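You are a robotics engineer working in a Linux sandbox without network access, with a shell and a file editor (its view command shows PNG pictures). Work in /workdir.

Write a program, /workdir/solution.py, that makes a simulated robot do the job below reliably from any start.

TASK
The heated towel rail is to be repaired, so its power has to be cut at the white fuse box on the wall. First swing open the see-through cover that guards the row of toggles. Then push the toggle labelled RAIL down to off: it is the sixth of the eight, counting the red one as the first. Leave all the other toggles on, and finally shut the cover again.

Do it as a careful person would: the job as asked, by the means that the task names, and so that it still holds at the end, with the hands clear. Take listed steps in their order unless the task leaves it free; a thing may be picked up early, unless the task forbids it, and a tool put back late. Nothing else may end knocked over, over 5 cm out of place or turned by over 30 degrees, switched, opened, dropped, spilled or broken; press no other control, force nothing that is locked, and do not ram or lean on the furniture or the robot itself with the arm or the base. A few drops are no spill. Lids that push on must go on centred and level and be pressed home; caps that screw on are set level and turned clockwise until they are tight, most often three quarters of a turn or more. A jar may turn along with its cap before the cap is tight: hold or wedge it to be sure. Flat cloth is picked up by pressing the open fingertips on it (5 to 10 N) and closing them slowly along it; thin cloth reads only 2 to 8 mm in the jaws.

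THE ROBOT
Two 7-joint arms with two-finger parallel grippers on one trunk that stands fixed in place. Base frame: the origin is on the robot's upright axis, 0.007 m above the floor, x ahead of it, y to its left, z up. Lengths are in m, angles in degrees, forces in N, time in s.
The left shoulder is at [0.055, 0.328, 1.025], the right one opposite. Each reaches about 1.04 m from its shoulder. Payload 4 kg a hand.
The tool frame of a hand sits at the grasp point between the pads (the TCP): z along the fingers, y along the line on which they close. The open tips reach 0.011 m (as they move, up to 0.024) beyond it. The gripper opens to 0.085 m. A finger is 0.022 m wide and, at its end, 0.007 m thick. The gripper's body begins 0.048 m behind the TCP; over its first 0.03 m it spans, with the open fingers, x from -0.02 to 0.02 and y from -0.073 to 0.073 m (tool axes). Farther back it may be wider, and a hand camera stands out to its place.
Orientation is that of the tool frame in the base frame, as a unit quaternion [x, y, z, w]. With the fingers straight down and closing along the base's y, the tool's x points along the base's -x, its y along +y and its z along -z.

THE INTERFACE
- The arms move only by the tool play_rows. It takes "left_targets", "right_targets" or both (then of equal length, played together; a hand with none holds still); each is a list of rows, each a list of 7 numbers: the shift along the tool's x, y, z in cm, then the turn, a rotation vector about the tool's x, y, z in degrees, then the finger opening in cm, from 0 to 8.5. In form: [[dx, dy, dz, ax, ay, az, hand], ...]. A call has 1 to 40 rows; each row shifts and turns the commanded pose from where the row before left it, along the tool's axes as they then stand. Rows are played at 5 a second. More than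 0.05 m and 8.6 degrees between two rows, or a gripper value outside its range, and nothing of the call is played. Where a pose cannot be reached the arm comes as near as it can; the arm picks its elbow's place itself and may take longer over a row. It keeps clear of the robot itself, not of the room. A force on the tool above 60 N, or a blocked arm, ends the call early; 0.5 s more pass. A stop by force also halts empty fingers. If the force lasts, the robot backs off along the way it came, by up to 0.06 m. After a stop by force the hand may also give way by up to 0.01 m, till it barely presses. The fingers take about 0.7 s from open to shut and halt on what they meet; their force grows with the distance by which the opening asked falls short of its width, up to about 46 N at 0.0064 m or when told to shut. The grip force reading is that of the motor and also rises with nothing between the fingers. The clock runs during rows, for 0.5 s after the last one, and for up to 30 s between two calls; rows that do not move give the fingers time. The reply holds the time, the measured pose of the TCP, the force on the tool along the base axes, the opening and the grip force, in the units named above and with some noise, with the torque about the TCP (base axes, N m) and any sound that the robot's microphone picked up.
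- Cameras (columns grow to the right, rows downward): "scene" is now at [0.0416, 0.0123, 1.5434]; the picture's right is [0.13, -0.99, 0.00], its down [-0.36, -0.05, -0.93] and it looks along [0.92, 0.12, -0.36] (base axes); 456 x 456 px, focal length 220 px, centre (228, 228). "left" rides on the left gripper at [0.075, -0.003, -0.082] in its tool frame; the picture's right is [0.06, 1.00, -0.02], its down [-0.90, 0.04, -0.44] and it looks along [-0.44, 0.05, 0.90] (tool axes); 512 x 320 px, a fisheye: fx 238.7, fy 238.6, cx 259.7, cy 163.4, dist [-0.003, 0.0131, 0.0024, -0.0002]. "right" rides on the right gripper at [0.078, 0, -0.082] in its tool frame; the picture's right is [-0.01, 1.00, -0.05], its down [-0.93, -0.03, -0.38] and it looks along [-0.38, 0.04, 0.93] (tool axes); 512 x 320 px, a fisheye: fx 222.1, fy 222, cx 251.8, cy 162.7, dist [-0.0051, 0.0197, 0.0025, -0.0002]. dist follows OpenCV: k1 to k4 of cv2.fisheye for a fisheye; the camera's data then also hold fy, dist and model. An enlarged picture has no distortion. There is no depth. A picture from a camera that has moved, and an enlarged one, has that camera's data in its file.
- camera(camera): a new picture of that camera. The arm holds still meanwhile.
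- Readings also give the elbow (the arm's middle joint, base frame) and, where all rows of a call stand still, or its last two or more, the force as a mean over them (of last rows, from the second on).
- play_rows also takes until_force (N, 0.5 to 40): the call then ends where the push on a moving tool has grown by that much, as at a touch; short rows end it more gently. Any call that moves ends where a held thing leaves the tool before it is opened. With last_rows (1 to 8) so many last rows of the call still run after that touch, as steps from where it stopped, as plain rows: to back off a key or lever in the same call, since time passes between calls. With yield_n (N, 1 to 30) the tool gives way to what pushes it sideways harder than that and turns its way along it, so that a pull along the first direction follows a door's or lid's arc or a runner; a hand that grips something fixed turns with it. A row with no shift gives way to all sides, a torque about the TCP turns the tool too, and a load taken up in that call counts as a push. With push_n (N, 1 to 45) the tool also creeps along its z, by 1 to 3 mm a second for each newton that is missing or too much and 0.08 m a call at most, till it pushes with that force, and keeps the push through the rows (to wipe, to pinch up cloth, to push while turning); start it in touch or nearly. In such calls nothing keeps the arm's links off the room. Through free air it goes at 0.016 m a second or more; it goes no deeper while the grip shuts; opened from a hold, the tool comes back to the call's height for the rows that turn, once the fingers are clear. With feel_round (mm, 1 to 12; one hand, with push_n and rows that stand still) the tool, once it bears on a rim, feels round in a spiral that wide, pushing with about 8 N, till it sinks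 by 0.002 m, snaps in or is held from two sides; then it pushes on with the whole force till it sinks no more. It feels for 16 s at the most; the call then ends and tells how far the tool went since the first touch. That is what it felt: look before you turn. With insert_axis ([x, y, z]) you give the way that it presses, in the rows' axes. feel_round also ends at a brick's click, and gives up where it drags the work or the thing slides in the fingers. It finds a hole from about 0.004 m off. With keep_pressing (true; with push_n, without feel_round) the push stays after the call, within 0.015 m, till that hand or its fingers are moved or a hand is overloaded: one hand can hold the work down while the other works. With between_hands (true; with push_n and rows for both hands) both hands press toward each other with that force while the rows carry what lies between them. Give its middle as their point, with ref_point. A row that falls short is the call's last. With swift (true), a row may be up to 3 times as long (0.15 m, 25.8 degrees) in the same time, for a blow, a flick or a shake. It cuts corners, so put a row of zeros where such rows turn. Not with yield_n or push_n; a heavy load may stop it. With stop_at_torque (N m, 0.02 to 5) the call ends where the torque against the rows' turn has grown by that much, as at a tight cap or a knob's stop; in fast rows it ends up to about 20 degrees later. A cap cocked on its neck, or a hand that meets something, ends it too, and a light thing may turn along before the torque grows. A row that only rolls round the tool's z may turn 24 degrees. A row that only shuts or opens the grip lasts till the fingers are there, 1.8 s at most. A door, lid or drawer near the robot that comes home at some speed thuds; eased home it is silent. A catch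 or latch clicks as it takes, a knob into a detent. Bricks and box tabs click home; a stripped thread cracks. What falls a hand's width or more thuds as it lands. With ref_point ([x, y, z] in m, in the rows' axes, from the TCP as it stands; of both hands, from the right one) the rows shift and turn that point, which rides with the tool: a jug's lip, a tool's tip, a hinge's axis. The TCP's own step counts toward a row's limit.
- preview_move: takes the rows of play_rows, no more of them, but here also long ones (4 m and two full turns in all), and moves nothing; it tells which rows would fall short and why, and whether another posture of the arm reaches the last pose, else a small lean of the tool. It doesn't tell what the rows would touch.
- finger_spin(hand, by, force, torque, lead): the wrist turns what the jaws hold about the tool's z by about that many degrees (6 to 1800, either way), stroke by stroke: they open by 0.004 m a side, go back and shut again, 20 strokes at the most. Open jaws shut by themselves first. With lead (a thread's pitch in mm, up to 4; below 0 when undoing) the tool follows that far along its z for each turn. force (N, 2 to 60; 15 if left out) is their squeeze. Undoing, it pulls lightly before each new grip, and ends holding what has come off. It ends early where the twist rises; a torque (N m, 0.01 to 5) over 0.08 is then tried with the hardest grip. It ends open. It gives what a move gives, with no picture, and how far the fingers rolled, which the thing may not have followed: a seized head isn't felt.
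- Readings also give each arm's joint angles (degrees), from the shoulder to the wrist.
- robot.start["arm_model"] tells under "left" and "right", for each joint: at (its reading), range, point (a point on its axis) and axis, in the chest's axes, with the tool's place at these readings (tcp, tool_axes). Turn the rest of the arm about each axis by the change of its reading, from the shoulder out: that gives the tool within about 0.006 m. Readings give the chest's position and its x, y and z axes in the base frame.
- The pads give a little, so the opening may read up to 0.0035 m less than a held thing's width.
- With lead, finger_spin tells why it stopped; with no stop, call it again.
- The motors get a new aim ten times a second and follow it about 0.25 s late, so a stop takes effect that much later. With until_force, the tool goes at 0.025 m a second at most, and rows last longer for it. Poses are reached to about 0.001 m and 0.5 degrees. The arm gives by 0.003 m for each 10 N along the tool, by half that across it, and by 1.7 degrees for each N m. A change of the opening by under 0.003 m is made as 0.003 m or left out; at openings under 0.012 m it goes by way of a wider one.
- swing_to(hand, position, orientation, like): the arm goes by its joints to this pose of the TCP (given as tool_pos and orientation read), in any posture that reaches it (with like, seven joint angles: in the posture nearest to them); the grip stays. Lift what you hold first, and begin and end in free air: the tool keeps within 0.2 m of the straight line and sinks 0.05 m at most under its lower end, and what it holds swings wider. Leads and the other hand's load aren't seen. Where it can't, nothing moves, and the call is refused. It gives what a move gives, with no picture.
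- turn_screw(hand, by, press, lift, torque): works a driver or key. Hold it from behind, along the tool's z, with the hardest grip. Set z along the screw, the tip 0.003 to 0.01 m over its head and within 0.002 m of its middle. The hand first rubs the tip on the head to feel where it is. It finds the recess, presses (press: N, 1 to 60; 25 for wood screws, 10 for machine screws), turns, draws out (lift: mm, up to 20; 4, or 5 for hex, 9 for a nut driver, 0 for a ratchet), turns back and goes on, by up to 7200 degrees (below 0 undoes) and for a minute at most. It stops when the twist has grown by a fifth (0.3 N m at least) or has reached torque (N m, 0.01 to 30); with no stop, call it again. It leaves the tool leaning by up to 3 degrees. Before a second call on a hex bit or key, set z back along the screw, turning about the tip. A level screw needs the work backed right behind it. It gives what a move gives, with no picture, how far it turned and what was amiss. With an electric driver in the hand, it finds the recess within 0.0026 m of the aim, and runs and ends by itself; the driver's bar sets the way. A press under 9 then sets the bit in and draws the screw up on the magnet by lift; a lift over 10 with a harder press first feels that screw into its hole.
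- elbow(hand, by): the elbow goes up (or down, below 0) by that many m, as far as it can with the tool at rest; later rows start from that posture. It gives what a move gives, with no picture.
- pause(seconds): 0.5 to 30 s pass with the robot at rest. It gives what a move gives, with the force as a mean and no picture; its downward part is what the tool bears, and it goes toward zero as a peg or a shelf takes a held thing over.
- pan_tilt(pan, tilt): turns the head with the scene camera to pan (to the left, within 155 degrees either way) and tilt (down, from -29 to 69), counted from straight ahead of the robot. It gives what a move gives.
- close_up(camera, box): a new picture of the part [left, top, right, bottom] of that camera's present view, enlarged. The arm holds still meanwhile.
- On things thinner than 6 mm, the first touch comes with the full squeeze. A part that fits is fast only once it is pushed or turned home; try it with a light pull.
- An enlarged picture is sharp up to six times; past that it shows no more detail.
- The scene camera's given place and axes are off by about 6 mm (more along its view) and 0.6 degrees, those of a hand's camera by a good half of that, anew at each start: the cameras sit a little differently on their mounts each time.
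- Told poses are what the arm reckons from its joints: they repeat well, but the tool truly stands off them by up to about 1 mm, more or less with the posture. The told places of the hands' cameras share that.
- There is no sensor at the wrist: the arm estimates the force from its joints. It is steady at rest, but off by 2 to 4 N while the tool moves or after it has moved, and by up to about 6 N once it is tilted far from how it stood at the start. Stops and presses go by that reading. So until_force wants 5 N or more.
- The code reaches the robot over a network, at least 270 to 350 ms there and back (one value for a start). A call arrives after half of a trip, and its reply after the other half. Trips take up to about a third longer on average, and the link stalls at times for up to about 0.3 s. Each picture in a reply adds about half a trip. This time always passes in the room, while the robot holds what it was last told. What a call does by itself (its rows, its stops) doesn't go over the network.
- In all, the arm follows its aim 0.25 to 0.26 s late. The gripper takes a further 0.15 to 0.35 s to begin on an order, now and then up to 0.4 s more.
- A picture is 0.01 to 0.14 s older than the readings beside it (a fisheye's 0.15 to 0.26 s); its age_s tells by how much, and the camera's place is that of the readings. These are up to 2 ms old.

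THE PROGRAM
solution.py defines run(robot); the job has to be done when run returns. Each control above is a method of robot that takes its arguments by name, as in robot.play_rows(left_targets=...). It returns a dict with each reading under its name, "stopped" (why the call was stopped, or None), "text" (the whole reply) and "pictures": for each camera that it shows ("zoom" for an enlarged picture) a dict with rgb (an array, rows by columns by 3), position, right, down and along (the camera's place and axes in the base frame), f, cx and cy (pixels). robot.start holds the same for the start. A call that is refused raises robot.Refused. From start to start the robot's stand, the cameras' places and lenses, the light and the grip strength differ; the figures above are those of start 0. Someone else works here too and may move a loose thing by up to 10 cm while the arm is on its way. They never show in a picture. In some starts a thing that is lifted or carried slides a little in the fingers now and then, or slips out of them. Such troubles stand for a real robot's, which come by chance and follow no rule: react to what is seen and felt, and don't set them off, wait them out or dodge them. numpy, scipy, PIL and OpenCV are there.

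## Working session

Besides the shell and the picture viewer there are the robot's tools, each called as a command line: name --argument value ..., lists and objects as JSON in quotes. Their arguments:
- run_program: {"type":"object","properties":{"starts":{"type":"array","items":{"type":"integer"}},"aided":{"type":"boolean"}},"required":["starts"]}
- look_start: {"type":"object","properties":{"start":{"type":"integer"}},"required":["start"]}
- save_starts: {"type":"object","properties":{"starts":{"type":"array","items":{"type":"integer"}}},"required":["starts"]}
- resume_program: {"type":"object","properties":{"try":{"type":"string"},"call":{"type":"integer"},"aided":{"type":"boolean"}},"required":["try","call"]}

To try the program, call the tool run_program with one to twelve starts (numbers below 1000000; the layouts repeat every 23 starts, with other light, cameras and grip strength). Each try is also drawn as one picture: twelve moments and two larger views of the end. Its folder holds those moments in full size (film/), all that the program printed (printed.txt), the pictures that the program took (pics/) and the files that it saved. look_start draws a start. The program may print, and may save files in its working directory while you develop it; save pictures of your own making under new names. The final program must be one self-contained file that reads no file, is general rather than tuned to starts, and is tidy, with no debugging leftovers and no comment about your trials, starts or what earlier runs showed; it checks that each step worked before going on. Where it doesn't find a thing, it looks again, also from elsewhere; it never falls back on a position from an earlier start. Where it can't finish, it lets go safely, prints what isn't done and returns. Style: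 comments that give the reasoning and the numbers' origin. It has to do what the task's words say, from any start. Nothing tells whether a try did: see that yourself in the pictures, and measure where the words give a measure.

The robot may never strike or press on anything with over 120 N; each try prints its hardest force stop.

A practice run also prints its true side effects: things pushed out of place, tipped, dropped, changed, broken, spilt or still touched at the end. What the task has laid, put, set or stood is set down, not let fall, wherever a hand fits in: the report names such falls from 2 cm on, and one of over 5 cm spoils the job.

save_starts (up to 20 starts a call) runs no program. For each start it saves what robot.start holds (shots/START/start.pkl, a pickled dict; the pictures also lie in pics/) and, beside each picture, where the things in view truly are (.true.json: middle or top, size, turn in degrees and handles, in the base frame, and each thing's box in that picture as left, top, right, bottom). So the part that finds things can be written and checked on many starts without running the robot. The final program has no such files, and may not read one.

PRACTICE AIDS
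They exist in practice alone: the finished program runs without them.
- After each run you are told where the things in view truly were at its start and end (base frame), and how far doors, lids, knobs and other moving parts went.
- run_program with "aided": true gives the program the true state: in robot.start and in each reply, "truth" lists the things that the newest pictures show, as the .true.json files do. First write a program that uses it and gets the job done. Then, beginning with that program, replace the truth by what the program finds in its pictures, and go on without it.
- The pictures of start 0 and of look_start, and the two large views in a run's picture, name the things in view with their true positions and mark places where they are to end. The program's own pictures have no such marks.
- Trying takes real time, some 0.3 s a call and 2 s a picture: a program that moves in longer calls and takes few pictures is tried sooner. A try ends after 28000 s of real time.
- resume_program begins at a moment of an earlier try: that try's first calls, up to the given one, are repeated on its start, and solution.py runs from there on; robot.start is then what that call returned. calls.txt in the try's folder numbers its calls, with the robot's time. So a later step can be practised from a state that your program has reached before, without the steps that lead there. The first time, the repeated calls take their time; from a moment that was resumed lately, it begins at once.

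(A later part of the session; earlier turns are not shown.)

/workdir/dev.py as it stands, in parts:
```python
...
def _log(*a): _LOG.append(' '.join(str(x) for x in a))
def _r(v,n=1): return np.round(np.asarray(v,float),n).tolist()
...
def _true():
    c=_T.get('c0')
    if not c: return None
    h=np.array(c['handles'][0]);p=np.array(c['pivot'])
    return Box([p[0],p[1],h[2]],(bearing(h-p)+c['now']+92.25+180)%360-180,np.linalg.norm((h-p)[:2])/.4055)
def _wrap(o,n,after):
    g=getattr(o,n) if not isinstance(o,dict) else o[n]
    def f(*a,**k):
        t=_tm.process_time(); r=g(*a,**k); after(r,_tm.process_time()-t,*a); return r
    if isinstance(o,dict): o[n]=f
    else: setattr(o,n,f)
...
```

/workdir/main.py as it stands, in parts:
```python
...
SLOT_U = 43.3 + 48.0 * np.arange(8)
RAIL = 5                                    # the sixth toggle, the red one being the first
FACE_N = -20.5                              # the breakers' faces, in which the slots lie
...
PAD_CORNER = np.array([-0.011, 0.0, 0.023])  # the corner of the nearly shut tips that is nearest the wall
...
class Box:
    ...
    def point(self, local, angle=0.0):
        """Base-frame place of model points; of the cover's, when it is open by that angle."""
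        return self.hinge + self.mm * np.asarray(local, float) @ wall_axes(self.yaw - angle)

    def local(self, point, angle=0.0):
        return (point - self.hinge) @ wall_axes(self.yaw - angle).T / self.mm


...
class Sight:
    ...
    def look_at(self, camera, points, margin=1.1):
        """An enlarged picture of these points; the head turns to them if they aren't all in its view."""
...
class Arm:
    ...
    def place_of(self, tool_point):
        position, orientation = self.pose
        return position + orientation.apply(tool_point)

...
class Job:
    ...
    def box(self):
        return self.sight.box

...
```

run_program --starts '[1007,1010,1005]' --aided true

```text
start 1007: the program ran to its end; ended at 254 s after 127 calls; force stops 0; side effects: none; picture: runs/034_start1007/film.png
truly, at the start (base frame, m): fuse box cover middle [0.763, -0.159, 1.353], turned to 16.4 degrees (shut 0.0, open 110.0); key safe door middle [0.517, -0.492, 1.258], turned to 0.0 degrees (shut 0.0, open 110.0); wind-up torch switch middle [0.549, -0.403, 0.771], slid to 0.0 (shut 0.0, open 0.013); shoe dryer timer middle [0.477, -0.335, 0.734], turned to 0.0 degrees (shut 0.0, open 180.0); torch crank middle [0.611, -0.462, 0.781], turned to 0.0 degrees (shut 0.0, open 360.0); wind-up torch middle [0.58, -0.433, 0.745], turned -133.0 degrees
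truly, at the end (base frame, m): fuse box cover middle [0.799, -0.205, 1.353], turned to -0.0 degrees (shut 0.0, open 110.0); towel rail breaker middle [0.764, -0.259, 1.329], slid to -0.0 (shut 0.0, open 0.013); shoe dryer timer middle [0.477, -0.335, 0.734], turned to 0.0 degrees (shut 0.0, open 180.0); key safe door middle [0.517, -0.492, 1.258], turned to 0.0 degrees (shut 0.0, open 110.0); wind-up torch middle [0.58, -0.433, 0.745], turned -133.0 degrees; torch crank middle [0.611, -0.462, 0.781], turned to 0.0 degrees (shut 0.0, open 360.0); key safe middle wheel middle [0.515, -0.488, 1.379], turned to 0.0 degrees (shut 0.0, open 324.0); key safe left wheel middle [0.561, -0.44, 1.379], turned to 0.0 degrees (shut 0.0, open 324.0); key safe right wheel middle [0.47, -0.536, 1.379], turned to 0.0 degrees (shut 0.0, open 324.0)
truly, parts that move: fuse box cover turns from 0 (shut) to 110 (open) degrees: 16.4 at the start, 0 to 96.4 on the way, -0 at the end; key safe door turns from 0 (shut) to 110 (open) degrees: 0 at the start, 0 to 0 on the way, 0 at the end; wind-up torch switch slides from 0 (shut) to 13 (open) mm: 0 at the start, 0 to 0 on the way, 0 at the end; shoe dryer timer turns from 0 (shut) to 180 (open) degrees: 0 at the start, 0 to 0 on the way, 0 at the end; torch crank turns from 0 (shut) to 360 (open) degrees: 0 at the start, 0 to 0 on the way, 0 at the end; key safe middle wheel turns from 0 (shut) to 324 (open) degrees: 0 at the start, 0 to 0 on the way, 0 at the end; key safe left wheel turns from 0 (shut) to 324 (open) degrees: 0 at the start, 0 to 0 on the way, 0 at the end; key safe right wheel turns from 0 (shut) to 324 (open) degrees: 0 at the start, 0 to 0 on the way, 0 at the end
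Done: RAIL is off and the cover is shut.

start 1010: the program ran to its end; ended at 340 s after 187 calls; force stops 0; side effects: none; picture: runs/034_start1010/film.png
truly, at the start (base frame, m): fuse box cover middle [0.92, -0.113, 1.497], turned to 10.0 degrees (shut 0.0, open 110.0); key safe door middle [0.596, -0.422, 1.392], turned to 0.0 degrees (shut 0.0, open 110.0); shoe dryer timer middle [0.573, -0.246, 0.816], turned to 0.0 degrees (shut 0.0, open 180.0); wind-up torch switch middle [0.642, -0.329, 0.856], slid to 0.0 (shut 0.0, open 0.015); wind-up torch middle [0.673, -0.366, 0.828], turned -140.0 degrees; torch crank middle [0.703, -0.402, 0.867], turned to -0.0 degrees (shut 0.0, open 360.0); key safe right wheel middle [0.539, -0.464, 1.526], turned to 0.0 degrees (shut 0.0, open 324.0)
truly, at the end (base frame, m): fuse box cover middle [0.942, -0.145, 1.497], turned to 0.0 degrees (shut 0.0, open 110.0); towel rail breaker middle [0.897, -0.2, 1.471], slid to -0.0 (shut 0.0, open 0.015); shoe dryer timer middle [0.573, -0.246, 0.816], turned to 0.0 degrees (shut 0.0, open 180.0); wind-up torch switch middle [0.642, -0.329, 0.856], slid to 0.0 (shut 0.0, open 0.015); wind-up torch middle [0.673, -0.366, 0.828], turned -140.0 degrees; torch crank middle [0.703, -0.402, 0.867], turned to -0.0 degrees (shut 0.0, open 360.0)
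truly, parts that move: fuse box cover turns from 0 (shut) to 110 (open) degrees: 10 at the start, -0 to 89.7 on the way, 0 at the end; key safe door turns from 0 (shut) to 110 (open) degrees: 0 at the start, 0 to 0 on the way, 0 at the end; shoe dryer timer turns from 0 (shut) to 180 (open) degrees: 0 at the start, 0 to 0 on the way, 0 at the end; wind-up torch switch slides from 0 (shut) to 15 (open) mm: 0 at the start, 0 to 0 on the way, 0 at the end; torch crank turns from 0 (shut) to 360 (open) degrees: -0 at the start, -0 to -0 on the way, -0 at the end; key safe right wheel turns from 0 (shut) to 324 (open) degrees: 0 at the start, 0 to 0 on the way, 0 at the end; towel rail breaker slides from 0 (shut) to 15 (open) mm: 14.5 at the start, -0 to 14.5 on the way, -0 at the end; laundry breaker slides from 0 (shut) to 15 (open) mm: 14.5 at the start, 14.5 to 14.5 on the way, 14.5 at the end
Done: RAIL is off and the cover is shut.

start 1005: the program ran to its end; ended at 223 s after 116 calls; force stops 0; side effects: none; picture: runs/034_start1005/film.png
truly, at the start (base frame, m): fuse box cover middle [0.601, 0.711, 1.542], turned to 0.0 degrees (shut 0.0, open 110.0); shoe dryer timer middle [0.472, 0.339, 0.841], turned to 0.0 degrees (shut 0.0, open 180.0); wind-up torch switch middle [0.583, 0.35, 0.883], slid to 0.0 (shut 0.0, open 0.015); wind-up torch middle [0.632, 0.354, 0.854], turned -85.0 degrees; torch crank middle [0.68, 0.359, 0.894], turned to -0.0 degrees (shut 0.0, open 360.0); key safe door middle [0.636, 0.256, 1.434], turned to 0.0 degrees (shut 0.0, open 110.0)
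truly, at the end (base frame, m): fuse box cover middle [0.601, 0.711, 1.542], turned to -0.0 degrees (shut 0.0, open 110.0); towel rail breaker middle [0.621, 0.641, 1.515], slid to -0.0 (shut 0.0, open 0.015); shoe dryer timer middle [0.472, 0.339, 0.841], turned to 0.0 degrees (shut 0.0, open 180.0); wind-up torch switch middle [0.583, 0.35, 0.883], slid to 0.0 (shut 0.0, open 0.015); wind-up torch middle [0.632, 0.354, 0.854], turned -85.0 degrees; torch crank middle [0.68, 0.359, 0.894], turned to -0.0 degrees (shut 0.0, open 360.0)
truly, parts that move: fuse box cover turns from 0 (shut) to 110 (open) degrees: 0 at the start, 0 to 89.2 on the way, -0 at the end; shoe dryer timer turns from 0 (shut) to 180 (open) degrees: 0 at the start, 0 to 0 on the way, 0 at the end; wind-up torch switch slides from 0 (shut) to 15 (open) mm: 0 at the start, 0 to 0 on the way, 0 at the end; torch crank turns from 0 (shut) to 360 (open) degrees: -0 at the start, -0 to -0 on the way, -0 at the end; key safe door turns from 0 (shut) to 110 (open) degrees: 0 at the start, 0 to 0 on the way, 0 at the end; towel rail breaker slides from 0 (shut) to 15 (open) mm: 14.9 at the start, -0 to 14.9 on the way, -0 at the end; boiler breaker slides from 0 (shut) to 15 (open) mm: 14.9 at the start, 14.9 to 14.9 on the way, 14.9 at the end; store sockets breaker slides from 0 (shut) to 15 (open) mm: 14.9 at the start, 14.9 to 14.9 on the way, 14.9 at the end
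Done: RAIL is off and the cover is shut.
```

```bash
cd /workdir && cp main.py solution.py; for d in runs/034*; do echo $d; head -4 $d/log.txt | cut -c1-170; grep -E '^(HEAD|TOGGLE|SWING|TAKE|PUSH|TRAVEL F|REFUSED)' $d/log.txt | cut -c1-170; done
```

```text
runs/034_start1005
HEAD search ([0],) False
   l 24 10 t 5.5 [545.6, 240.2, -496.6] F [0.0, 1.0, 1.0] w 0.0851 q [111, -38, 74, 111, 37, 82, 133] el [313, 414, -172] 0.0 None
   l 1 10 t 6.6 [544.9, 241.2, -497.4] F [0.0, 1.0, 1.0] w 0.0851 q [111, -38, 74, 111, 37, 82, 133] el [312, 415, -172] 0.0 None
   r 25 10 t 12.4 [1168.2, 299.1, -497.0] F [0.0, 0.0, 0.0] w 0.0851 q [115, -46, 69, 111, 42, 89, 124] el [1395, 484, -207] 0.0 None
HEAD search ([0],) False
HEAD search ([0, 25, -25, 70, -70],) True
TAKE left True
SWING left 89.0 True felt 89.0 true 89.2
PUSH left 0.002 True heading 3 pitch 0.8
TOGGLE 0.76 0.59 1.04 1.08 1.05 -1.09 1.03 1.02
TAKE left True
SWING left 0.0 True felt 0.2 true 0.0
runs/034_start1007
HEAD search ([0],) False
   l 24 10 t 5.5 [111.9, 715.9, -363.0] F [0.0, 1.0, 2.0] w 0.0851 q [111, -38, 74, 111, 37, 82, 133] el [86, 1045, 4] 16.4 None
   r 24 10 t 11.1 [626.9, 228.9, -363.4] F [1.0, 1.0, -1.0] w 0.0851 q [74, 18, 96, 111, -19, 71, -151] el [711, 532, 71] 16.4 None
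MEASURE scene True 0.3s n 91 scale 0.900 mount [-0.0, -0.0, 0.01, 0.15, 0.0, -0.01] err fin [11.4, 40.3, 7.9] hinge [30.8, 43.2, 7.9]
HEAD search ([0],) False
HEAD search ([0, 25, -25, 70, -70],) True
TAKE left True
SWING left 95.0 True felt 95.5 true 96.4
PUSH left 0.002 True heading 1 pitch 5.6
TOGGLE 0.73 0.69 1.11 1.09 0.97 -1.04 0.91 0.67
TAKE left True
SWING left 0.0 True felt 1.3 true 0.0
runs/034_start1010
HEAD search ([0],) False
   l 25 10 t 5.7 [342.4, 701.0, -468.4] F [-1.0, 0.0, 0.0] w 0.0852 q [111, -38, 74, 111, 37, 82, 133] el [355, 1000, -134] 10.0 None
   r 24 10 t 11.2 [752.8, 204.7, -468.8] F [1.0, 0.0, 0.0] w 0.0852 q [74, 18, 96, 111, -19, 71, -151] el [863, 467, -72] 10.0 None
MEASURE scene True 0.3s n 89 scale 0.900 mount [0.0, -0.0, -0.01, -0.44, 0.06, -0.23] err fin [49.2, 88.7, 11.5] hinge [104.2, 94.5, 11.5]
HEAD search ([0],) False
HEAD search ([0, 25, -25, 70, -70],) True
TRAVEL FAILED left 0.0 1.3s
TRAVEL FAILED left 0.0 1.1s
TAKE left True
SWING left 90.0 True felt 89.6 true 89.6
PUSH right 0.002 True heading 43 pitch 1.7
TOGGLE 0.70 0.59 1.06 1.06 1.05 -1.10 1.07 1.07
TAKE left True
SWING left 27.0 True felt 26.9 true 26.4
TAKE right True
SWING right 0.0 True felt -0.3 true -0.0
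```

```bash
cd /workdir && cmp main.py solution.py && echo clean && awk '{ if (length>m) m=length } END {print m}' solution.py
```

```text
clean
116
```

run_program --starts '[2093,2071,2049,2004,2074,2098,2030,2008,2055,2010,2034,2058]' --aided false

```text
start 2093: the program ran to its end; ended at 193 s after 100 calls; force stops 0; side effects: none; picture: runs/035_start2093/film.png
truly, at the start (base frame, m): fuse box cover middle [0.865, 0.08, 1.375], turned to 14.5 degrees (shut 0.0, open 110.0); key safe door middle [0.636, -0.271, 1.278], turned to 0.0 degrees (shut 0.0, open 110.0); key safe right wheel middle [0.59, -0.319, 1.402], turned to 0.0 degrees (shut 0.0, open 324.0); key safe middle wheel middle [0.633, -0.267, 1.402], turned to 0.0 degrees (shut 0.0, open 324.0); key safe left wheel middle [0.676, -0.215, 1.402], turned to 0.0 degrees (shut 0.0, open 324.0)
truly, at the end (base frame, m): fuse box cover middle [0.902, 0.042, 1.375], turned to 0.0 degrees (shut 0.0, open 110.0); towel rail breaker middle [0.87, -0.016, 1.351], slid to -0.0 (shut 0.0, open 0.013); key safe door middle [0.636, -0.271, 1.278], turned to 0.0 degrees (shut 0.0, open 110.0); key safe right wheel middle [0.59, -0.319, 1.402], turned to 0.0 degrees (shut 0.0, open 324.0); key safe middle wheel middle [0.633, -0.267, 1.402], turned to 0.0 degrees (shut 0.0, open 324.0); key safe left wheel middle [0.676, -0.215, 1.402], turned to 0.0 degrees (shut 0.0, open 324.0)
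truly, parts that move: fuse box cover turns from 0 (shut) to 110 (open) degrees: 14.5 at the start, 0 to 95.9 on the way, 0 at the end; key safe door turns from 0 (shut) to 110 (open) degrees: 0 at the start, 0 to 0 on the way, 0 at the end; key safe right wheel turns from 0 (shut) to 324 (open) degrees: 0 at the start, 0 to 0 on the way, 0 at the end; key safe middle wheel turns from 0 (shut) to 324 (open) degrees: 0 at the start, 0 to 0 on the way, 0 at the end; key safe left wheel turns from 0 (shut) to 324 (open) degrees: 0 at the start, 0 to 0 on the way, 0 at the end; towel rail breaker slides from 0 (shut) to 13 (open) mm: 13.5 at the start, -0 to 13.5 on the way, -0 at the end; laundry breaker slides from 0 (shut) to 13 (open) mm: 13.5 at the start, 13.5 to 13.5 on the way, 13.5 at the end; bench sockets breaker slides from 0 (shut) to 13 (open) mm: 13.5 at the start, 13.5 to 13.5 on the way, 13.5 at the end
Done: RAIL is off and the cover is shut.

start 2071: the program ran to its end; ended at 227 s after 121 calls; force stops 0; side effects: none; picture: runs/035_start2071/film.png
truly, at the start (base frame, m): fuse box cover middle [0.915, -0.041, 1.368], turned to 0.0 degrees (shut 0.0, open 110.0); key safe door middle [0.617, -0.318, 1.272], turned to 0.0 degrees (shut 0.0, open 110.0); key safe right wheel middle [0.568, -0.361, 1.395], turned to 0.0 degrees (shut 0.0, open 324.0); key safe middle wheel middle [0.616, -0.314, 1.395], turned to 0.0 degrees (shut 0.0, open 324.0); key safe left wheel middle [0.664, -0.268, 1.395], turned to 0.0 degrees (shut 0.0, open 324.0)
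truly, at the end (base frame, m): fuse box cover middle [0.915, -0.041, 1.368], turned to -0.0 degrees (shut 0.0, open 110.0); towel rail breaker middle [0.878, -0.094, 1.345], slid to -0.0 (shut 0.0, open 0.013); key safe door middle [0.617, -0.318, 1.272], turned to 0.0 degrees (shut 0.0, open 110.0); key safe right wheel middle [0.568, -0.361, 1.395], turned to 0.0 degrees (shut 0.0, open 324.0); key safe middle wheel middle [0.616, -0.314, 1.395], turned to 0.0 degrees (shut 0.0, open 324.0); key safe left wheel middle [0.664, -0.268, 1.395], turned to 0.0 degrees (shut 0.0, open 324.0)
truly, parts that move: fuse box cover turns from 0 (shut) to 110 (open) degrees: 0 at the start, 0 to 95.1 on the way, -0 at the end; key safe door turns from 0 (shut) to 110 (open) degrees: 0 at the start, 0 to 0 on the way, 0 at the end; key safe right wheel turns from 0 (shut) to 324 (open) degrees: 0 at the start, 0 to 0 on the way, 0 at the end; key safe middle wheel turns from 0 (shut) to 324 (open) degrees: 0 at the start, 0 to 0 on the way, 0 at the end; key safe left wheel turns from 0 (shut) to 324 (open) degrees: 0 at the start, 0 to 0 on the way, 0 at the end; towel rail breaker slides from 0 (shut) to 13 (open) mm: 13.4 at the start, -0 to 13.4 on the way, -0 at the end; store sockets breaker slides from 0 (shut) to 13 (open) mm: 13.4 at the start, 13.4 to 13.4 on the way, 13.4 at the end; laundry breaker slides from 0 (shut) to 13 (open) mm: 13.4 at the start, 13.4 to 13.4 on the way, 13.4 at the end
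Done: RAIL is off and the cover is shut.

start 2049: the program ran to its end; ended at 314 s after 175 calls; force stops 0; side effects: none; picture: runs/035_start2049/film.png
truly, at the start (base frame, m): fuse box cover middle [0.867, -0.124, 1.542], turned to 14.4 degrees (shut 0.0, open 110.0); shoe dryer timer middle [0.529, -0.298, 0.84], turned to 0.0 degrees (shut 0.0, open 180.0); wind-up torch switch middle [0.605, -0.379, 0.881], slid to 0.0 (shut 0.0, open 0.015); key safe door middle [0.564, -0.479, 1.434], turned to 0.0 degrees (shut 0.0, open 110.0); wind-up torch middle [0.639, -0.415, 0.852], turned -137.0 degrees; torch crank middle [0.672, -0.45, 0.892], turned to 0.0 degrees (shut 0.0, open 360.0)
truly, at the end (base frame, m): fuse box cover middle [0.902, -0.17, 1.542], turned to -0.0 degrees (shut 0.0, open 110.0); towel rail breaker middle [0.859, -0.23, 1.515], slid to -0.0 (shut 0.0, open 0.015); shoe dryer timer middle [0.529, -0.298, 0.84], turned to 0.0 degrees (shut 0.0, open 180.0); wind-up torch switch middle [0.605, -0.379, 0.881], slid to 0.0 (shut 0.0, open 0.015); key safe door middle [0.564, -0.479, 1.434], turned to 0.0 degrees (shut 0.0, open 110.0); wind-up torch middle [0.639, -0.415, 0.852], turned -137.0 degrees; torch crank middle [0.672, -0.45, 0.892], turned to 0.0 degrees (shut 0.0, open 360.0)
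truly, parts that move: fuse box cover turns from 0 (shut) to 110 (open) degrees: 14.4 at the start, 0 to 94.2 on the way, -0 at the end; shoe dryer timer turns from 0 (shut) to 180 (open) degrees: 0 at the start, 0 to 0 on the way, 0 at the end; wind-up torch switch slides from 0 (shut) to 15 (open) mm: 0 at the start, 0 to 0 on the way, 0 at the end; key safe door turns from 0 (shut) to 110 (open) degrees: 0 at the start, 0 to 0 on the way, 0 at the end; torch crank turns from 0 (shut) to 360 (open) degrees: 0 at the start, 0 to 0 on the way, 0 at the end; towel rail breaker slides from 0 (shut) to 15 (open) mm: 15 at the start, -0 to 15 on the way, -0 at the end; laundry breaker slides from 0 (shut) to 15 (open) mm: 15 at the start, 15 to 15 on the way, 15 at the end; bench sockets breaker slides from 0 (shut) to 15 (open) mm: 15 at the start, 15 to 15 on the way, 15 at the end
Done: RAIL is off and the cover is shut.

start 2004: the program ran to its end; ended at 241 s after 117 calls; force stops 0; side effects: none; picture: runs/035_start2004/film.png
truly, at the start (base frame, m): fuse box cover middle [0.883, -0.155, 1.322], turned to 0.0 degrees (shut 0.0, open 110.0); key safe door middle [0.571, -0.398, 1.229], turned to 0.0 degrees (shut 0.0, open 110.0); key safe middle wheel middle [0.569, -0.394, 1.348], turned to 0.0 degrees (shut 0.0, open 324.0); key safe left wheel middle [0.62, -0.353, 1.348], turned to 0.0 degrees (shut 0.0, open 324.0)
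truly, at the end (base frame, m): fuse box cover middle [0.883, -0.155, 1.322], turned to 0.0 degrees (shut 0.0, open 110.0); towel rail breaker middle [0.842, -0.203, 1.299], slid to -0.0 (shut 0.0, open 0.013); key safe door middle [0.571, -0.398, 1.229], turned to 0.0 degrees (shut 0.0, open 110.0); key safe middle wheel middle [0.569, -0.394, 1.348], turned to 0.0 degrees (shut 0.0, open 324.0); key safe left wheel middle [0.62, -0.353, 1.348], turned to 0.0 degrees (shut 0.0, open 324.0); boiler breaker middle [0.773, -0.259, 1.312], slid to 0.013 (shut 0.0, open 0.013)
truly, parts that move: fuse box cover turns from 0 (shut) to 110 (open) degrees: 0 at the start, 0 to 95.1 on the way, 0 at the end; key safe door turns from 0 (shut) to 110 (open) degrees: 0 at the start, 0 to 0 on the way, 0 at the end; key safe middle wheel turns from 0 (shut) to 324 (open) degrees: 0 at the start, 0 to 0 on the way, 0 at the end; key safe left wheel turns from 0 (shut) to 324 (open) degrees: 0 at the start, 0 to 0 on the way, 0 at the end; towel rail breaker slides from 0 (shut) to 13 (open) mm: 13 at the start, -0 to 13 on the way, -0 at the end; boiler breaker slides from 0 (shut) to 13 (open) mm: 13 at the start, 13 to 13 on the way, 13 at the end; laundry breaker slides from 0 (shut) to 13 (open) mm: 13 at the start, 13 to 13 on the way, 13 at the end; store sockets breaker slides from 0 (shut) to 13 (open) mm: 13 at the start, 13 to 13 on the way, 13 at the end
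Done: RAIL is off and the cover is shut.

start 2074: the program ran to its end; ended at 309 s after 171 calls; force stops 0; side effects: none; picture: runs/035_start2074/film.png
truly, at the start (base frame, m): fuse box cover middle [0.832, -0.032, 1.499], turned to 15.0 degrees (shut 0.0, open 110.0); key safe door middle [0.514, -0.36, 1.394], turned to 0.0 degrees (shut 0.0, open 110.0); wind-up torch switch middle [0.561, -0.266, 0.853], slid to 0.0 (shut 0.0, open 0.015); torch crank middle [0.621, -0.34, 0.864], turned to 0.0 degrees (shut 0.0, open 360.0); shoe dryer timer middle [0.491, -0.182, 0.813], turned to 0.0 degrees (shut 0.0, open 180.0); wind-up torch middle [0.591, -0.303, 0.825], turned -140.0 degrees; key safe right wheel middle [0.456, -0.402, 1.529], turned to 0.0 degrees (shut 0.0, open 324.0); key safe middle wheel middle [0.513, -0.356, 1.529], turned to 0.0 degrees (shut 0.0, open 324.0); key safe left wheel middle [0.569, -0.309, 1.529], turned to 0.0 degrees (shut 0.0, open 324.0)
truly, at the end (base frame, m): fuse box cover middle [0.864, -0.082, 1.499], turned to -0.0 degrees (shut 0.0, open 110.0); towel rail breaker middle [0.818, -0.137, 1.473], slid to -0.0 (shut 0.0, open 0.015); key safe door middle [0.514, -0.36, 1.394], turned to 0.0 degrees (shut 0.0, open 110.0); shoe dryer timer middle [0.491, -0.182, 0.813], turned to 0.0 degrees (shut 0.0, open 180.0); wind-up torch switch middle [0.561, -0.266, 0.853], slid to 0.0 (shut 0.0, open 0.015); wind-up torch middle [0.591, -0.303, 0.825], turned -140.0 degrees; torch crank middle [0.621, -0.34, 0.864], turned to 0.0 degrees (shut 0.0, open 360.0)
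truly, parts that move: fuse box cover turns from 0 (shut) to 110 (open) degrees: 15 at the start, 0 to 91.9 on the way, -0 at the end; key safe door turns from 0 (shut) to 110 (open) degrees: 0 at the start, 0 to 0 on the way, 0 at the end; wind-up torch switch slides from 0 (shut) to 15 (open) mm: 0 at the start, 0 to 0 on the way, 0 at the end; torch crank turns from 0 (shut) to 360 (open) degrees: 0 at the start, 0 to 0 on the way, 0 at the end; shoe dryer timer turns from 0 (shut) to 180 (open) degrees: 0 at the start, 0 to 0 on the way, 0 at the end; key safe right wheel turns from 0 (shut) to 324 (open) degrees: 0 at the start, 0 to 0 on the way, 0 at the end; key safe middle wheel turns from 0 (shut) to 324 (open) degrees: 0 at the start, 0 to 0 on the way, 0 at the end; key safe left wheel turns from 0 (shut) to 324 (open) degrees: 0 at the start, 0 to 0 on the way, 0 at the end
Done: RAIL is off and the cover is shut.

start 2098: the program ran to its end; ended at 211 s after 106 calls; force stops 0; side effects: none; picture: runs/035_start2098/film.png
truly, at the start (base frame, m): fuse box cover middle [0.825, -0.012, 1.334], turned to 11.8 degrees (shut 0.0, open 110.0); key safe door middle [0.562, -0.317, 1.24], turned to 0.0 degrees (shut 0.0, open 110.0); key safe right wheel middle [0.513, -0.358, 1.36], turned to 0.0 degrees (shut 0.0, open 324.0); key safe middle wheel middle [0.56, -0.313, 1.36], turned to 0.0 degrees (shut 0.0, open 324.0); key safe left wheel middle [0.607, -0.268, 1.36], turned to 0.0 degrees (shut 0.0, open 324.0)
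truly, at the end (base frame, m): fuse box cover middle [0.851, -0.045, 1.334], turned to 0.0 degrees (shut 0.0, open 110.0); towel rail breaker middle [0.814, -0.097, 1.311], slid to -0.0 (shut 0.0, open 0.013); key safe door middle [0.562, -0.317, 1.24], turned to 0.0 degrees (shut 0.0, open 110.0); key safe right wheel middle [0.513, -0.358, 1.36], turned to 0.0 degrees (shut 0.0, open 324.0); key safe middle wheel middle [0.56, -0.313, 1.36], turned to 0.0 degrees (shut 0.0, open 324.0); key safe left wheel middle [0.607, -0.268, 1.36], turned to 0.0 degrees (shut 0.0, open 324.0)
truly, parts that move: fuse box cover turns from 0 (shut) to 110 (open) degrees: 11.8 at the start, -0 to 94.4 on the way, 0 at the end; key safe door turns from 0 (shut) to 110 (open) degrees: 0 at the start, 0 to 0 on the way, 0 at the end; key safe right wheel turns from 0 (shut) to 324 (open) degrees: 0 at the start, 0 to 0 on the way, 0 at the end; key safe middle wheel turns from 0 (shut) to 324 (open) degrees: 0 at the start, 0 to 0 on the way, 0 at the end; key safe left wheel turns from 0 (shut) to 324 (open) degrees: 0 at the start, 0 to 0 on the way, 0 at the end; towel rail breaker slides from 0 (shut) to 13 (open) mm: 13 at the start, -0 to 13 on the way, -0 at the end; laundry breaker slides from 0 (shut) to 13 (open) mm: 13 at the start, 13 to 13 on the way, 13 at the end; bench sockets breaker slides from 0 (shut) to 13 (open) mm: 13 at the start, 13 to 13 on the way, 13 at the end
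Done: RAIL is off and the cover is shut.

start 2030: the program ran to its end; ended at 217 s after 110 calls; force stops 0; side effects: none; picture: runs/035_start2030/film.png
truly, at the start (base frame, m): fuse box cover middle [0.846, 0.073, 1.392], turned to 0.0 degrees (shut 0.0, open 110.0); key safe door middle [0.584, -0.246, 1.295], turned to 0.0 degrees (shut 0.0, open 110.0); key safe right wheel middle [0.54, -0.295, 1.419], turned to 0.0 degrees (shut 0.0, open 324.0); key safe middle wheel middle [0.582, -0.242, 1.419], turned to 0.0 degrees (shut 0.0, open 324.0); key safe left wheel middle [0.624, -0.189, 1.419], turned to 0.0 degrees (shut 0.0, open 324.0)
truly, at the end (base frame, m): fuse box cover middle [0.846, 0.073, 1.392], turned to -0.0 degrees (shut 0.0, open 110.0); towel rail breaker middle [0.815, 0.014, 1.368], slid to -0.0 (shut 0.0, open 0.014); key safe door middle [0.584, -0.246, 1.295], turned to 0.0 degrees (shut 0.0, open 110.0); key safe right wheel middle [0.54, -0.295, 1.419], turned to 0.0 degrees (shut 0.0, open 324.0); key safe middle wheel middle [0.582, -0.242, 1.419], turned to 0.0 degrees (shut 0.0, open 324.0); key safe left wheel middle [0.624, -0.189, 1.419], turned to 0.0 degrees (shut 0.0, open 324.0)
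truly, parts that move: fuse box cover turns from 0 (shut) to 110 (open) degrees: 0 at the start, 0 to 95.5 on the way, -0 at the end; key safe door turns from 0 (shut) to 110 (open) degrees: 0 at the start, 0 to 0 on the way, 0 at the end; key safe right wheel turns from 0 (shut) to 324 (open) degrees: 0 at the start, 0 to 0 on the way, 0 at the end; key safe middle wheel turns from 0 (shut) to 324 (open) degrees: 0 at the start, 0 to 0 on the way, 0 at the end; key safe left wheel turns from 0 (shut) to 324 (open) degrees: 0 at the start, 0 to 0 on the way, 0 at the end; towel rail breaker slides from 0 (shut) to 14 (open) mm: 13.5 at the start, -0 to 13.5 on the way, -0 at the end; laundry breaker slides from 0 (shut) to 14 (open) mm: 13.5 at the start, 13.5 to 13.5 on the way, 13.5 at the end; store sockets breaker slides from 0 (shut) to 14 (open) mm: 13.5 at the start, 13.5 to 13.5 on the way, 13.5 at the end
Done: RAIL is off and the cover is shut.

start 2008: the program ran to its end; ended at 298 s after 162 calls; force stops 0; side effects: none; picture: runs/035_start2008/film.png
truly, at the start (base frame, m): fuse box cover middle [0.894, -0.092, 1.464], turned to 14.5 degrees (shut 0.0, open 110.0); key safe door middle [0.605, -0.434, 1.36], turned to 0.0 degrees (shut 0.0, open 110.0); shoe dryer timer middle [0.571, -0.261, 0.791], turned to 0.0 degrees (shut 0.0, open 180.0); key safe right wheel middle [0.551, -0.479, 1.492], turned to 0.0 degrees (shut 0.0, open 324.0); key safe middle wheel middle [0.603, -0.429, 1.492], turned to 0.0 degrees (shut 0.0, open 324.0); wind-up torch middle [0.677, -0.372, 0.803], turned -137.0 degrees; torch crank middle [0.709, -0.406, 0.841], turned to 0.0 degrees (shut 0.0, open 360.0)
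truly, at the end (base frame, m): fuse box cover middle [0.948, 0.19, 1.464], turned to 95.0 degrees (shut 0.0, open 110.0); towel rail breaker middle [0.887, -0.194, 1.452], slid to 0.0137 (shut 0.0, open 0.014); key safe door middle [0.605, -0.434, 1.36], turned to 0.0 degrees (shut 0.0, open 110.0); shoe dryer timer middle [0.571, -0.261, 0.791], turned to 0.0 degrees (shut 0.0, open 180.0); wind-up torch switch middle [0.644, -0.338, 0.831], slid to 0.0 (shut 0.0, open 0.014); wind-up torch middle [0.677, -0.372, 0.803], turned -137.0 degrees; torch crank middle [0.709, -0.406, 0.841], turned to 0.0 degrees (shut 0.0, open 360.0)
truly, parts that move: fuse box cover turns from 0 (shut) to 110 (open) degrees: 14.5 at the start, 14.5 to 95 on the way, 95 at the end; key safe door turns from 0 (shut) to 110 (open) degrees: 0 at the start, 0 to 0 on the way, 0 at the end; shoe dryer timer turns from 0 (shut) to 180 (open) degrees: 0 at the start, 0 to 0 on the way, 0 at the end; key safe right wheel turns from 0 (shut) to 324 (open) degrees: 0 at the start, 0 to 0 on the way, 0 at the end; key safe middle wheel turns from 0 (shut) to 324 (open) degrees: 0 at the start, 0 to 0 on the way, 0 at the end; torch crank turns from 0 (shut) to 360 (open) degrees: 0 at the start, 0 to 0 on the way, 0 at the end; towel rail breaker slides from 0 (shut) to 14 (open) mm: 14.4 at the start, 13.7 to 14.4 on the way, 13.7 at the end; laundry breaker slides from 0 (shut) to 14 (open) mm: 14.4 at the start, 14.4 to 14.4 on the way, 14.4 at the end
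Stopped: the RAIL toggle did not go down. Not done: switch RAIL off, shut the cover.

start 2055: the program ran to its end; ended at 304 s after 161 calls; force stops 0; side effects: none; picture: runs/035_start2055/film.png
truly, at the start (base frame, m): fuse box cover middle [0.908, -0.102, 1.472], turned to 0.0 degrees (shut 0.0, open 110.0); key safe door middle [0.566, -0.375, 1.369], turned to 0.0 degrees (shut 0.0, open 110.0); wind-up torch switch middle [0.612, -0.283, 0.839], slid to 0.0 (shut 0.0, open 0.014); shoe dryer timer middle [0.544, -0.201, 0.799], turned to 0.0 degrees (shut 0.0, open 180.0); key safe right wheel middle [0.51, -0.417, 1.501], turned to 0.0 degrees (shut 0.0, open 324.0); torch crank middle [0.671, -0.355, 0.85], turned to -0.0 degrees (shut 0.0, open 360.0); wind-up torch middle [0.642, -0.319, 0.812], turned -140.0 degrees; key safe middle wheel middle [0.565, -0.371, 1.501], turned to 0.0 degrees (shut 0.0, open 324.0); key safe left wheel middle [0.62, -0.325, 1.501], turned to 0.0 degrees (shut 0.0, open 324.0)
truly, at the end (base frame, m): fuse box cover middle [0.908, -0.102, 1.472], turned to -0.0 degrees (shut 0.0, open 110.0); towel rail breaker middle [0.864, -0.156, 1.446], slid to -0.0 (shut 0.0, open 0.014); key safe door middle [0.566, -0.375, 1.369], turned to 0.0 degrees (shut 0.0, open 110.0); shoe dryer timer middle [0.544, -0.201, 0.799], turned to 0.0 degrees (shut 0.0, open 180.0); wind-up torch switch middle [0.612, -0.283, 0.839], slid to 0.0 (shut 0.0, open 0.014); wind-up torch middle [0.642, -0.319, 0.812], turned -140.0 degrees; torch crank middle [0.671, -0.355, 0.85], turned to -0.0 degrees (shut 0.0, open 360.0)
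truly, parts that move: fuse box cover turns from 0 (shut) to 110 (open) degrees: 0 at the start, 0 to 91.8 on the way, -0 at the end; key safe door turns from 0 (shut) to 110 (open) degrees: 0 at the start, 0 to 0 on the way, 0 at the end; wind-up torch switch slides from 0 (shut) to 14 (open) mm: 0 at the start, 0 to 0 on the way, 0 at the end; shoe dryer timer turns from 0 (shut) to 180 (open) degrees: 0 at the start, 0 to 0 on the way, 0 at the end; key safe right wheel turns from 0 (shut) to 324 (open) degrees: 0 at the start, 0 to 0 on the way, 0 at the end; torch crank turns from 0 (shut) to 360 (open) degrees: -0 at the start, -0 to -0 on the way, -0 at the end; key safe middle wheel turns from 0 (shut) to 324 (open) degrees: 0 at the start, 0 to 0 on the way, 0 at the end; key safe left wheel turns from 0 (shut) to 324 (open) degrees: 0 at the start, 0 to 0 on the way, 0 at the end
Done: RAIL is off and the cover is shut.

start 2010: the program ran to its end; ended at 346 s after 183 calls; force stops 0; side effects: none; picture: runs/035_start2010/film.png
truly, at the start (base frame, m): fuse box cover middle [0.908, -0.198, 1.505], turned to 0.0 degrees (shut 0.0, open 110.0); shoe dryer timer middle [0.552, -0.35, 0.814], turned to 0.0 degrees (shut 0.0, open 180.0); wind-up torch switch middle [0.632, -0.424, 0.855], slid to 0.0 (shut 0.0, open 0.015); key safe door middle [0.599, -0.524, 1.398], turned to 0.0 degrees (shut 0.0, open 110.0); wind-up torch middle [0.668, -0.456, 0.827], turned -133.0 degrees; torch crank middle [0.703, -0.488, 0.866], turned to 0.0 degrees (shut 0.0, open 360.0)
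truly, at the end (base frame, m): fuse box cover middle [0.908, -0.198, 1.505], turned to 0.0 degrees (shut 0.0, open 110.0); towel rail breaker middle [0.87, -0.259, 1.478], slid to -0.0 (shut 0.0, open 0.015); shoe dryer timer middle [0.552, -0.35, 0.814], turned to 0.0 degrees (shut 0.0, open 180.0); wind-up torch switch middle [0.632, -0.424, 0.855], slid to 0.0 (shut 0.0, open 0.015); key safe door middle [0.599, -0.524, 1.398], turned to 0.0 degrees (shut 0.0, open 110.0); wind-up torch middle [0.668, -0.456, 0.827], turned -133.0 degrees; torch crank middle [0.703, -0.488, 0.866], turned to 0.0 degrees (shut 0.0, open 360.0)
truly, parts that move: fuse box cover turns from 0 (shut) to 110 (open) degrees: 0 at the start, 0 to 95.5 on the way, 0 at the end; shoe dryer timer turns from 0 (shut) to 180 (open) degrees: 0 at the start, 0 to 0 on the way, 0 at the end; wind-up torch switch slides from 0 (shut) to 15 (open) mm: 0 at the start, 0 to 0 on the way, 0 at the end; key safe door turns from 0 (shut) to 110 (open) degrees: 0 at the start, 0 to 0 on the way, 0 at the end; torch crank turns from 0 (shut) to 360 (open) degrees: 0 at the start, 0 to 0 on the way, 0 at the end; towel rail breaker slides from 0 (shut) to 15 (open) mm: 14.7 at the start, -0 to 14.7 on the way, -0 at the end; laundry breaker slides from 0 (shut) to 15 (open) mm: 14.7 at the start, 14.7 to 14.7 on the way, 14.7 at the end; bench sockets breaker slides from 0 (shut) to 15 (open) mm: 14.7 at the start, 14.7 to 14.7 on the way, 14.7 at the end
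Done: RAIL is off and the cover is shut.

start 2034: the program ran to its end; ended at 228 s after 110 calls; force stops 0; side effects: none; picture: runs/035_start2034/film.png
truly, at the start (base frame, m): fuse box cover middle [0.921, -0.048, 1.392], turned to 0.0 degrees (shut 0.0, open 110.0); key safe door middle [0.612, -0.322, 1.294], turned to 0.0 degrees (shut 0.0, open 110.0); key safe right wheel middle [0.56, -0.363, 1.419], turned to 0.0 degrees (shut 0.0, open 324.0); key safe middle wheel middle [0.61, -0.318, 1.419], turned to 0.0 degrees (shut 0.0, open 324.0); key safe left wheel middle [0.66, -0.272, 1.419], turned to 0.0 degrees (shut 0.0, open 324.0)
truly, at the end (base frame, m): fuse box cover middle [0.921, -0.048, 1.392], turned to 0.0 degrees (shut 0.0, open 110.0); towel rail breaker middle [0.881, -0.101, 1.368], slid to -0.0 (shut 0.0, open 0.014); key safe door middle [0.612, -0.322, 1.294], turned to 0.0 degrees (shut 0.0, open 110.0); key safe right wheel middle [0.56, -0.363, 1.419], turned to 0.0 degrees (shut 0.0, open 324.0); key safe middle wheel middle [0.61, -0.318, 1.419], turned to 0.0 degrees (shut 0.0, open 324.0); key safe left wheel middle [0.66, -0.272, 1.419], turned to 0.0 degrees (shut 0.0, open 324.0)
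truly, parts that move: fuse box cover turns from 0 (shut) to 110 (open) degrees: 0 at the start, 0 to 94.8 on the way, 0 at the end; key safe door turns from 0 (shut) to 110 (open) degrees: 0 at the start, 0 to 0 on the way, 0 at the end; key safe right wheel turns from 0 (shut) to 324 (open) degrees: 0 at the start, 0 to 0 on the way, 0 at the end; key safe middle wheel turns from 0 (shut) to 324 (open) degrees: 0 at the start, 0 to 0 on the way, 0 at the end; key safe left wheel turns from 0 (shut) to 324 (open) degrees: 0 at the start, 0 to 0 on the way, 0 at the end; towel rail breaker slides from 0 (shut) to 14 (open) mm: 13.6 at the start, -0 to 13.6 on the way, -0 at the end; store sockets breaker slides from 0 (shut) to 14 (open) mm: 13.6 at the start, 13.6 to 13.6 on the way, 13.6 at the end; laundry breaker slides from 0 (shut) to 14 (open) mm: 13.6 at the start, 13.6 to 13.6 on the way, 13.6 at the end
Done: RAIL is off and the cover is shut.

start 2058: the program ran to its end; ended at 339 s after 181 calls; force stops 0; side effects: none; picture: runs/035_start2058/film.png
truly, at the start (base frame, m): fuse box cover middle [0.936, -0.205, 1.522], turned to 0.0 degrees (shut 0.0, open 110.0); shoe dryer timer middle [0.59, -0.383, 0.829], turned to 0.0 degrees (shut 0.0, open 180.0); wind-up torch switch middle [0.676, -0.451, 0.87], slid to 0.0 (shut 0.0, open 0.015)
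truly, at the end (base frame, m): fuse box cover middle [0.91, 0.133, 1.522], turned to 95.7 degrees (shut 0.0, open 110.0); towel rail breaker middle [0.903, -0.269, 1.508], slid to 0.0129 (shut 0.0, open 0.015); shoe dryer timer middle [0.59, -0.383, 0.829], turned to 0.0 degrees (shut 0.0, open 180.0); wind-up torch switch middle [0.676, -0.451, 0.87], slid to 0.0 (shut 0.0, open 0.015)
truly, parts that move: fuse box cover turns from 0 (shut) to 110 (open) degrees: 0 at the start, 0 to 95.8 on the way, 95.7 at the end; shoe dryer timer turns from 0 (shut) to 180 (open) degrees: 0 at the start, 0 to 0 on the way, 0 at the end; wind-up torch switch slides from 0 (shut) to 15 (open) mm: 0 at the start, 0 to 0 on the way, 0 at the end; towel rail breaker slides from 0 (shut) to 15 (open) mm: 14.8 at the start, 12.9 to 14.8 on the way, 12.9 at the end; bench sockets breaker slides from 0 (shut) to 15 (open) mm: 14.8 at the start, 14.8 to 14.8 on the way, 14.8 at the end; laundry breaker slides from 0 (shut) to 15 (open) mm: 14.8 at the start, 14.8 to 14.8 on the way, 14.8 at the end; store sockets breaker slides from 0 (shut) to 15 (open) mm: 14.8 at the start, 14.8 to 14.8 on the way, 14.8 at the end; boiler breaker slides from 0 (shut) to 15 (open) mm: 14.8 at the start, 14.8 to 14.8 on the way, 14.8 at the end
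Stopped: the RAIL toggle did not go down. Not done: switch RAIL off, shut the cover.
```

```bash
cd /workdir && cat main.py dev.py > solution.py; cat >> solution.py <<'E'
def _snap(r,t,s,direction,*a):
    if direction[2]<-.5:
        j=_T['job']; j.sight.look_at(s.hand,j.box.point([(SLOT_U[RAIL]+u,FACE_N,z) for u in (-30,30) for z in (-50,20)]))
        tb=_true(); _log('TRUECORNER',_r(tb.local(s.place_of(PAD_CORNER))),'est',_r(j.box.local(s.place_of(PAD_CORNER))),_T.get('towel rail breaker',{}).get('now'))
_wrap(Arm,'push',_snap)
E
```

```text
(no output)
```

run_program --starts '[2008,2058]' --aided true

```text
start 2008: the program ran to its end; ended at 310 s after 182 calls; force stops 0; side effects: none; picture: runs/036_start2008/film.png
truly, at the start (base frame, m): fuse box cover middle [0.894, -0.092, 1.464], turned to 14.5 degrees (shut 0.0, open 110.0); key safe door middle [0.605, -0.434, 1.36], turned to 0.0 degrees (shut 0.0, open 110.0); shoe dryer timer middle [0.571, -0.261, 0.791], turned to 0.0 degrees (shut 0.0, open 180.0); key safe right wheel middle [0.551, -0.479, 1.492], turned to 0.0 degrees (shut 0.0, open 324.0); key safe middle wheel middle [0.603, -0.429, 1.492], turned to 0.0 degrees (shut 0.0, open 324.0); wind-up torch middle [0.677, -0.372, 0.803], turned -137.0 degrees; torch crank middle [0.709, -0.406, 0.841], turned to 0.0 degrees (shut 0.0, open 360.0)
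truly, at the end (base frame, m): fuse box cover middle [0.948, 0.19, 1.464], turned to 95.0 degrees (shut 0.0, open 110.0); towel rail breaker middle [0.887, -0.194, 1.451], slid to 0.0129 (shut 0.0, open 0.014); key safe door middle [0.605, -0.434, 1.36], turned to 0.0 degrees (shut 0.0, open 110.0); shoe dryer timer middle [0.571, -0.261, 0.791], turned to 0.0 degrees (shut 0.0, open 180.0); wind-up torch switch middle [0.644, -0.338, 0.831], slid to 0.0 (shut 0.0, open 0.014); wind-up torch middle [0.677, -0.372, 0.803], turned -137.0 degrees; torch crank middle [0.709, -0.406, 0.841], turned to 0.0 degrees (shut 0.0, open 360.0)
truly, parts that move: fuse box cover turns from 0 (shut) to 110 (open) degrees: 14.5 at the start, 14.5 to 95.1 on the way, 95 at the end; key safe door turns from 0 (shut) to 110 (open) degrees: 0 at the start, 0 to 0 on the way, 0 at the end; shoe dryer timer turns from 0 (shut) to 180 (open) degrees: 0 at the start, 0 to 0 on the way, 0 at the end; key safe right wheel turns from 0 (shut) to 324 (open) degrees: 0 at the start, 0 to 0 on the way, 0 at the end; key safe middle wheel turns from 0 (shut) to 324 (open) degrees: 0 at the start, 0 to 0 on the way, 0 at the end; torch crank turns from 0 (shut) to 360 (open) degrees: 0 at the start, 0 to 0 on the way, 0 at the end; towel rail breaker slides from 0 (shut) to 14 (open) mm: 14.4 at the start, 12.9 to 14.4 on the way, 12.9 at the end; laundry breaker slides from 0 (shut) to 14 (open) mm: 14.4 at the start, 14.4 to 14.4 on the way, 14.4 at the end
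Stopped: the RAIL toggle did not go down. Not done: switch RAIL off, shut the cover.

start 2058: the program ran to its end; ended at 354 s after 195 calls; force stops 0; side effects: none; picture: runs/036_start2058/film.png
truly, at the start (base frame, m): fuse box cover middle [0.936, -0.205, 1.522], turned to 0.0 degrees (shut 0.0, open 110.0); shoe dryer timer middle [0.59, -0.383, 0.829], turned to 0.0 degrees (shut 0.0, open 180.0); wind-up torch switch middle [0.676, -0.451, 0.87], slid to 0.0 (shut 0.0, open 0.015)
truly, at the end (base frame, m): fuse box cover middle [0.936, -0.205, 1.522], turned to 0.0 degrees (shut 0.0, open 110.0); towel rail breaker middle [0.903, -0.269, 1.495], slid to -0.0 (shut 0.0, open 0.015); shoe dryer timer middle [0.59, -0.383, 0.829], turned to 0.0 degrees (shut 0.0, open 180.0); wind-up torch switch middle [0.676, -0.451, 0.87], slid to 0.0 (shut 0.0, open 0.015)
truly, parts that move: fuse box cover turns from 0 (shut) to 110 (open) degrees: 0 at the start, 0 to 95.3 on the way, 0 at the end; shoe dryer timer turns from 0 (shut) to 180 (open) degrees: 0 at the start, 0 to 0 on the way, 0 at the end; wind-up torch switch slides from 0 (shut) to 15 (open) mm: 0 at the start, 0 to 0 on the way, 0 at the end; towel rail breaker slides from 0 (shut) to 15 (open) mm: 14.8 at the start, -0 to 14.8 on the way, -0 at the end; bench sockets breaker slides from 0 (shut) to 15 (open) mm: 14.8 at the start, 14.8 to 14.8 on the way, 14.8 at the end; laundry breaker slides from 0 (shut) to 15 (open) mm: 14.8 at the start, 14.8 to 14.8 on the way, 14.8 at the end; store sockets breaker slides from 0 (shut) to 15 (open) mm: 14.8 at the start, 14.8 to 14.8 on the way, 14.8 at the end; boiler breaker slides from 0 (shut) to 15 (open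) mm: 14.8 at the start, 14.8 to 14.8 on the way, 14.8 at the end
Done: RAIL is off and the cover is shut.
```

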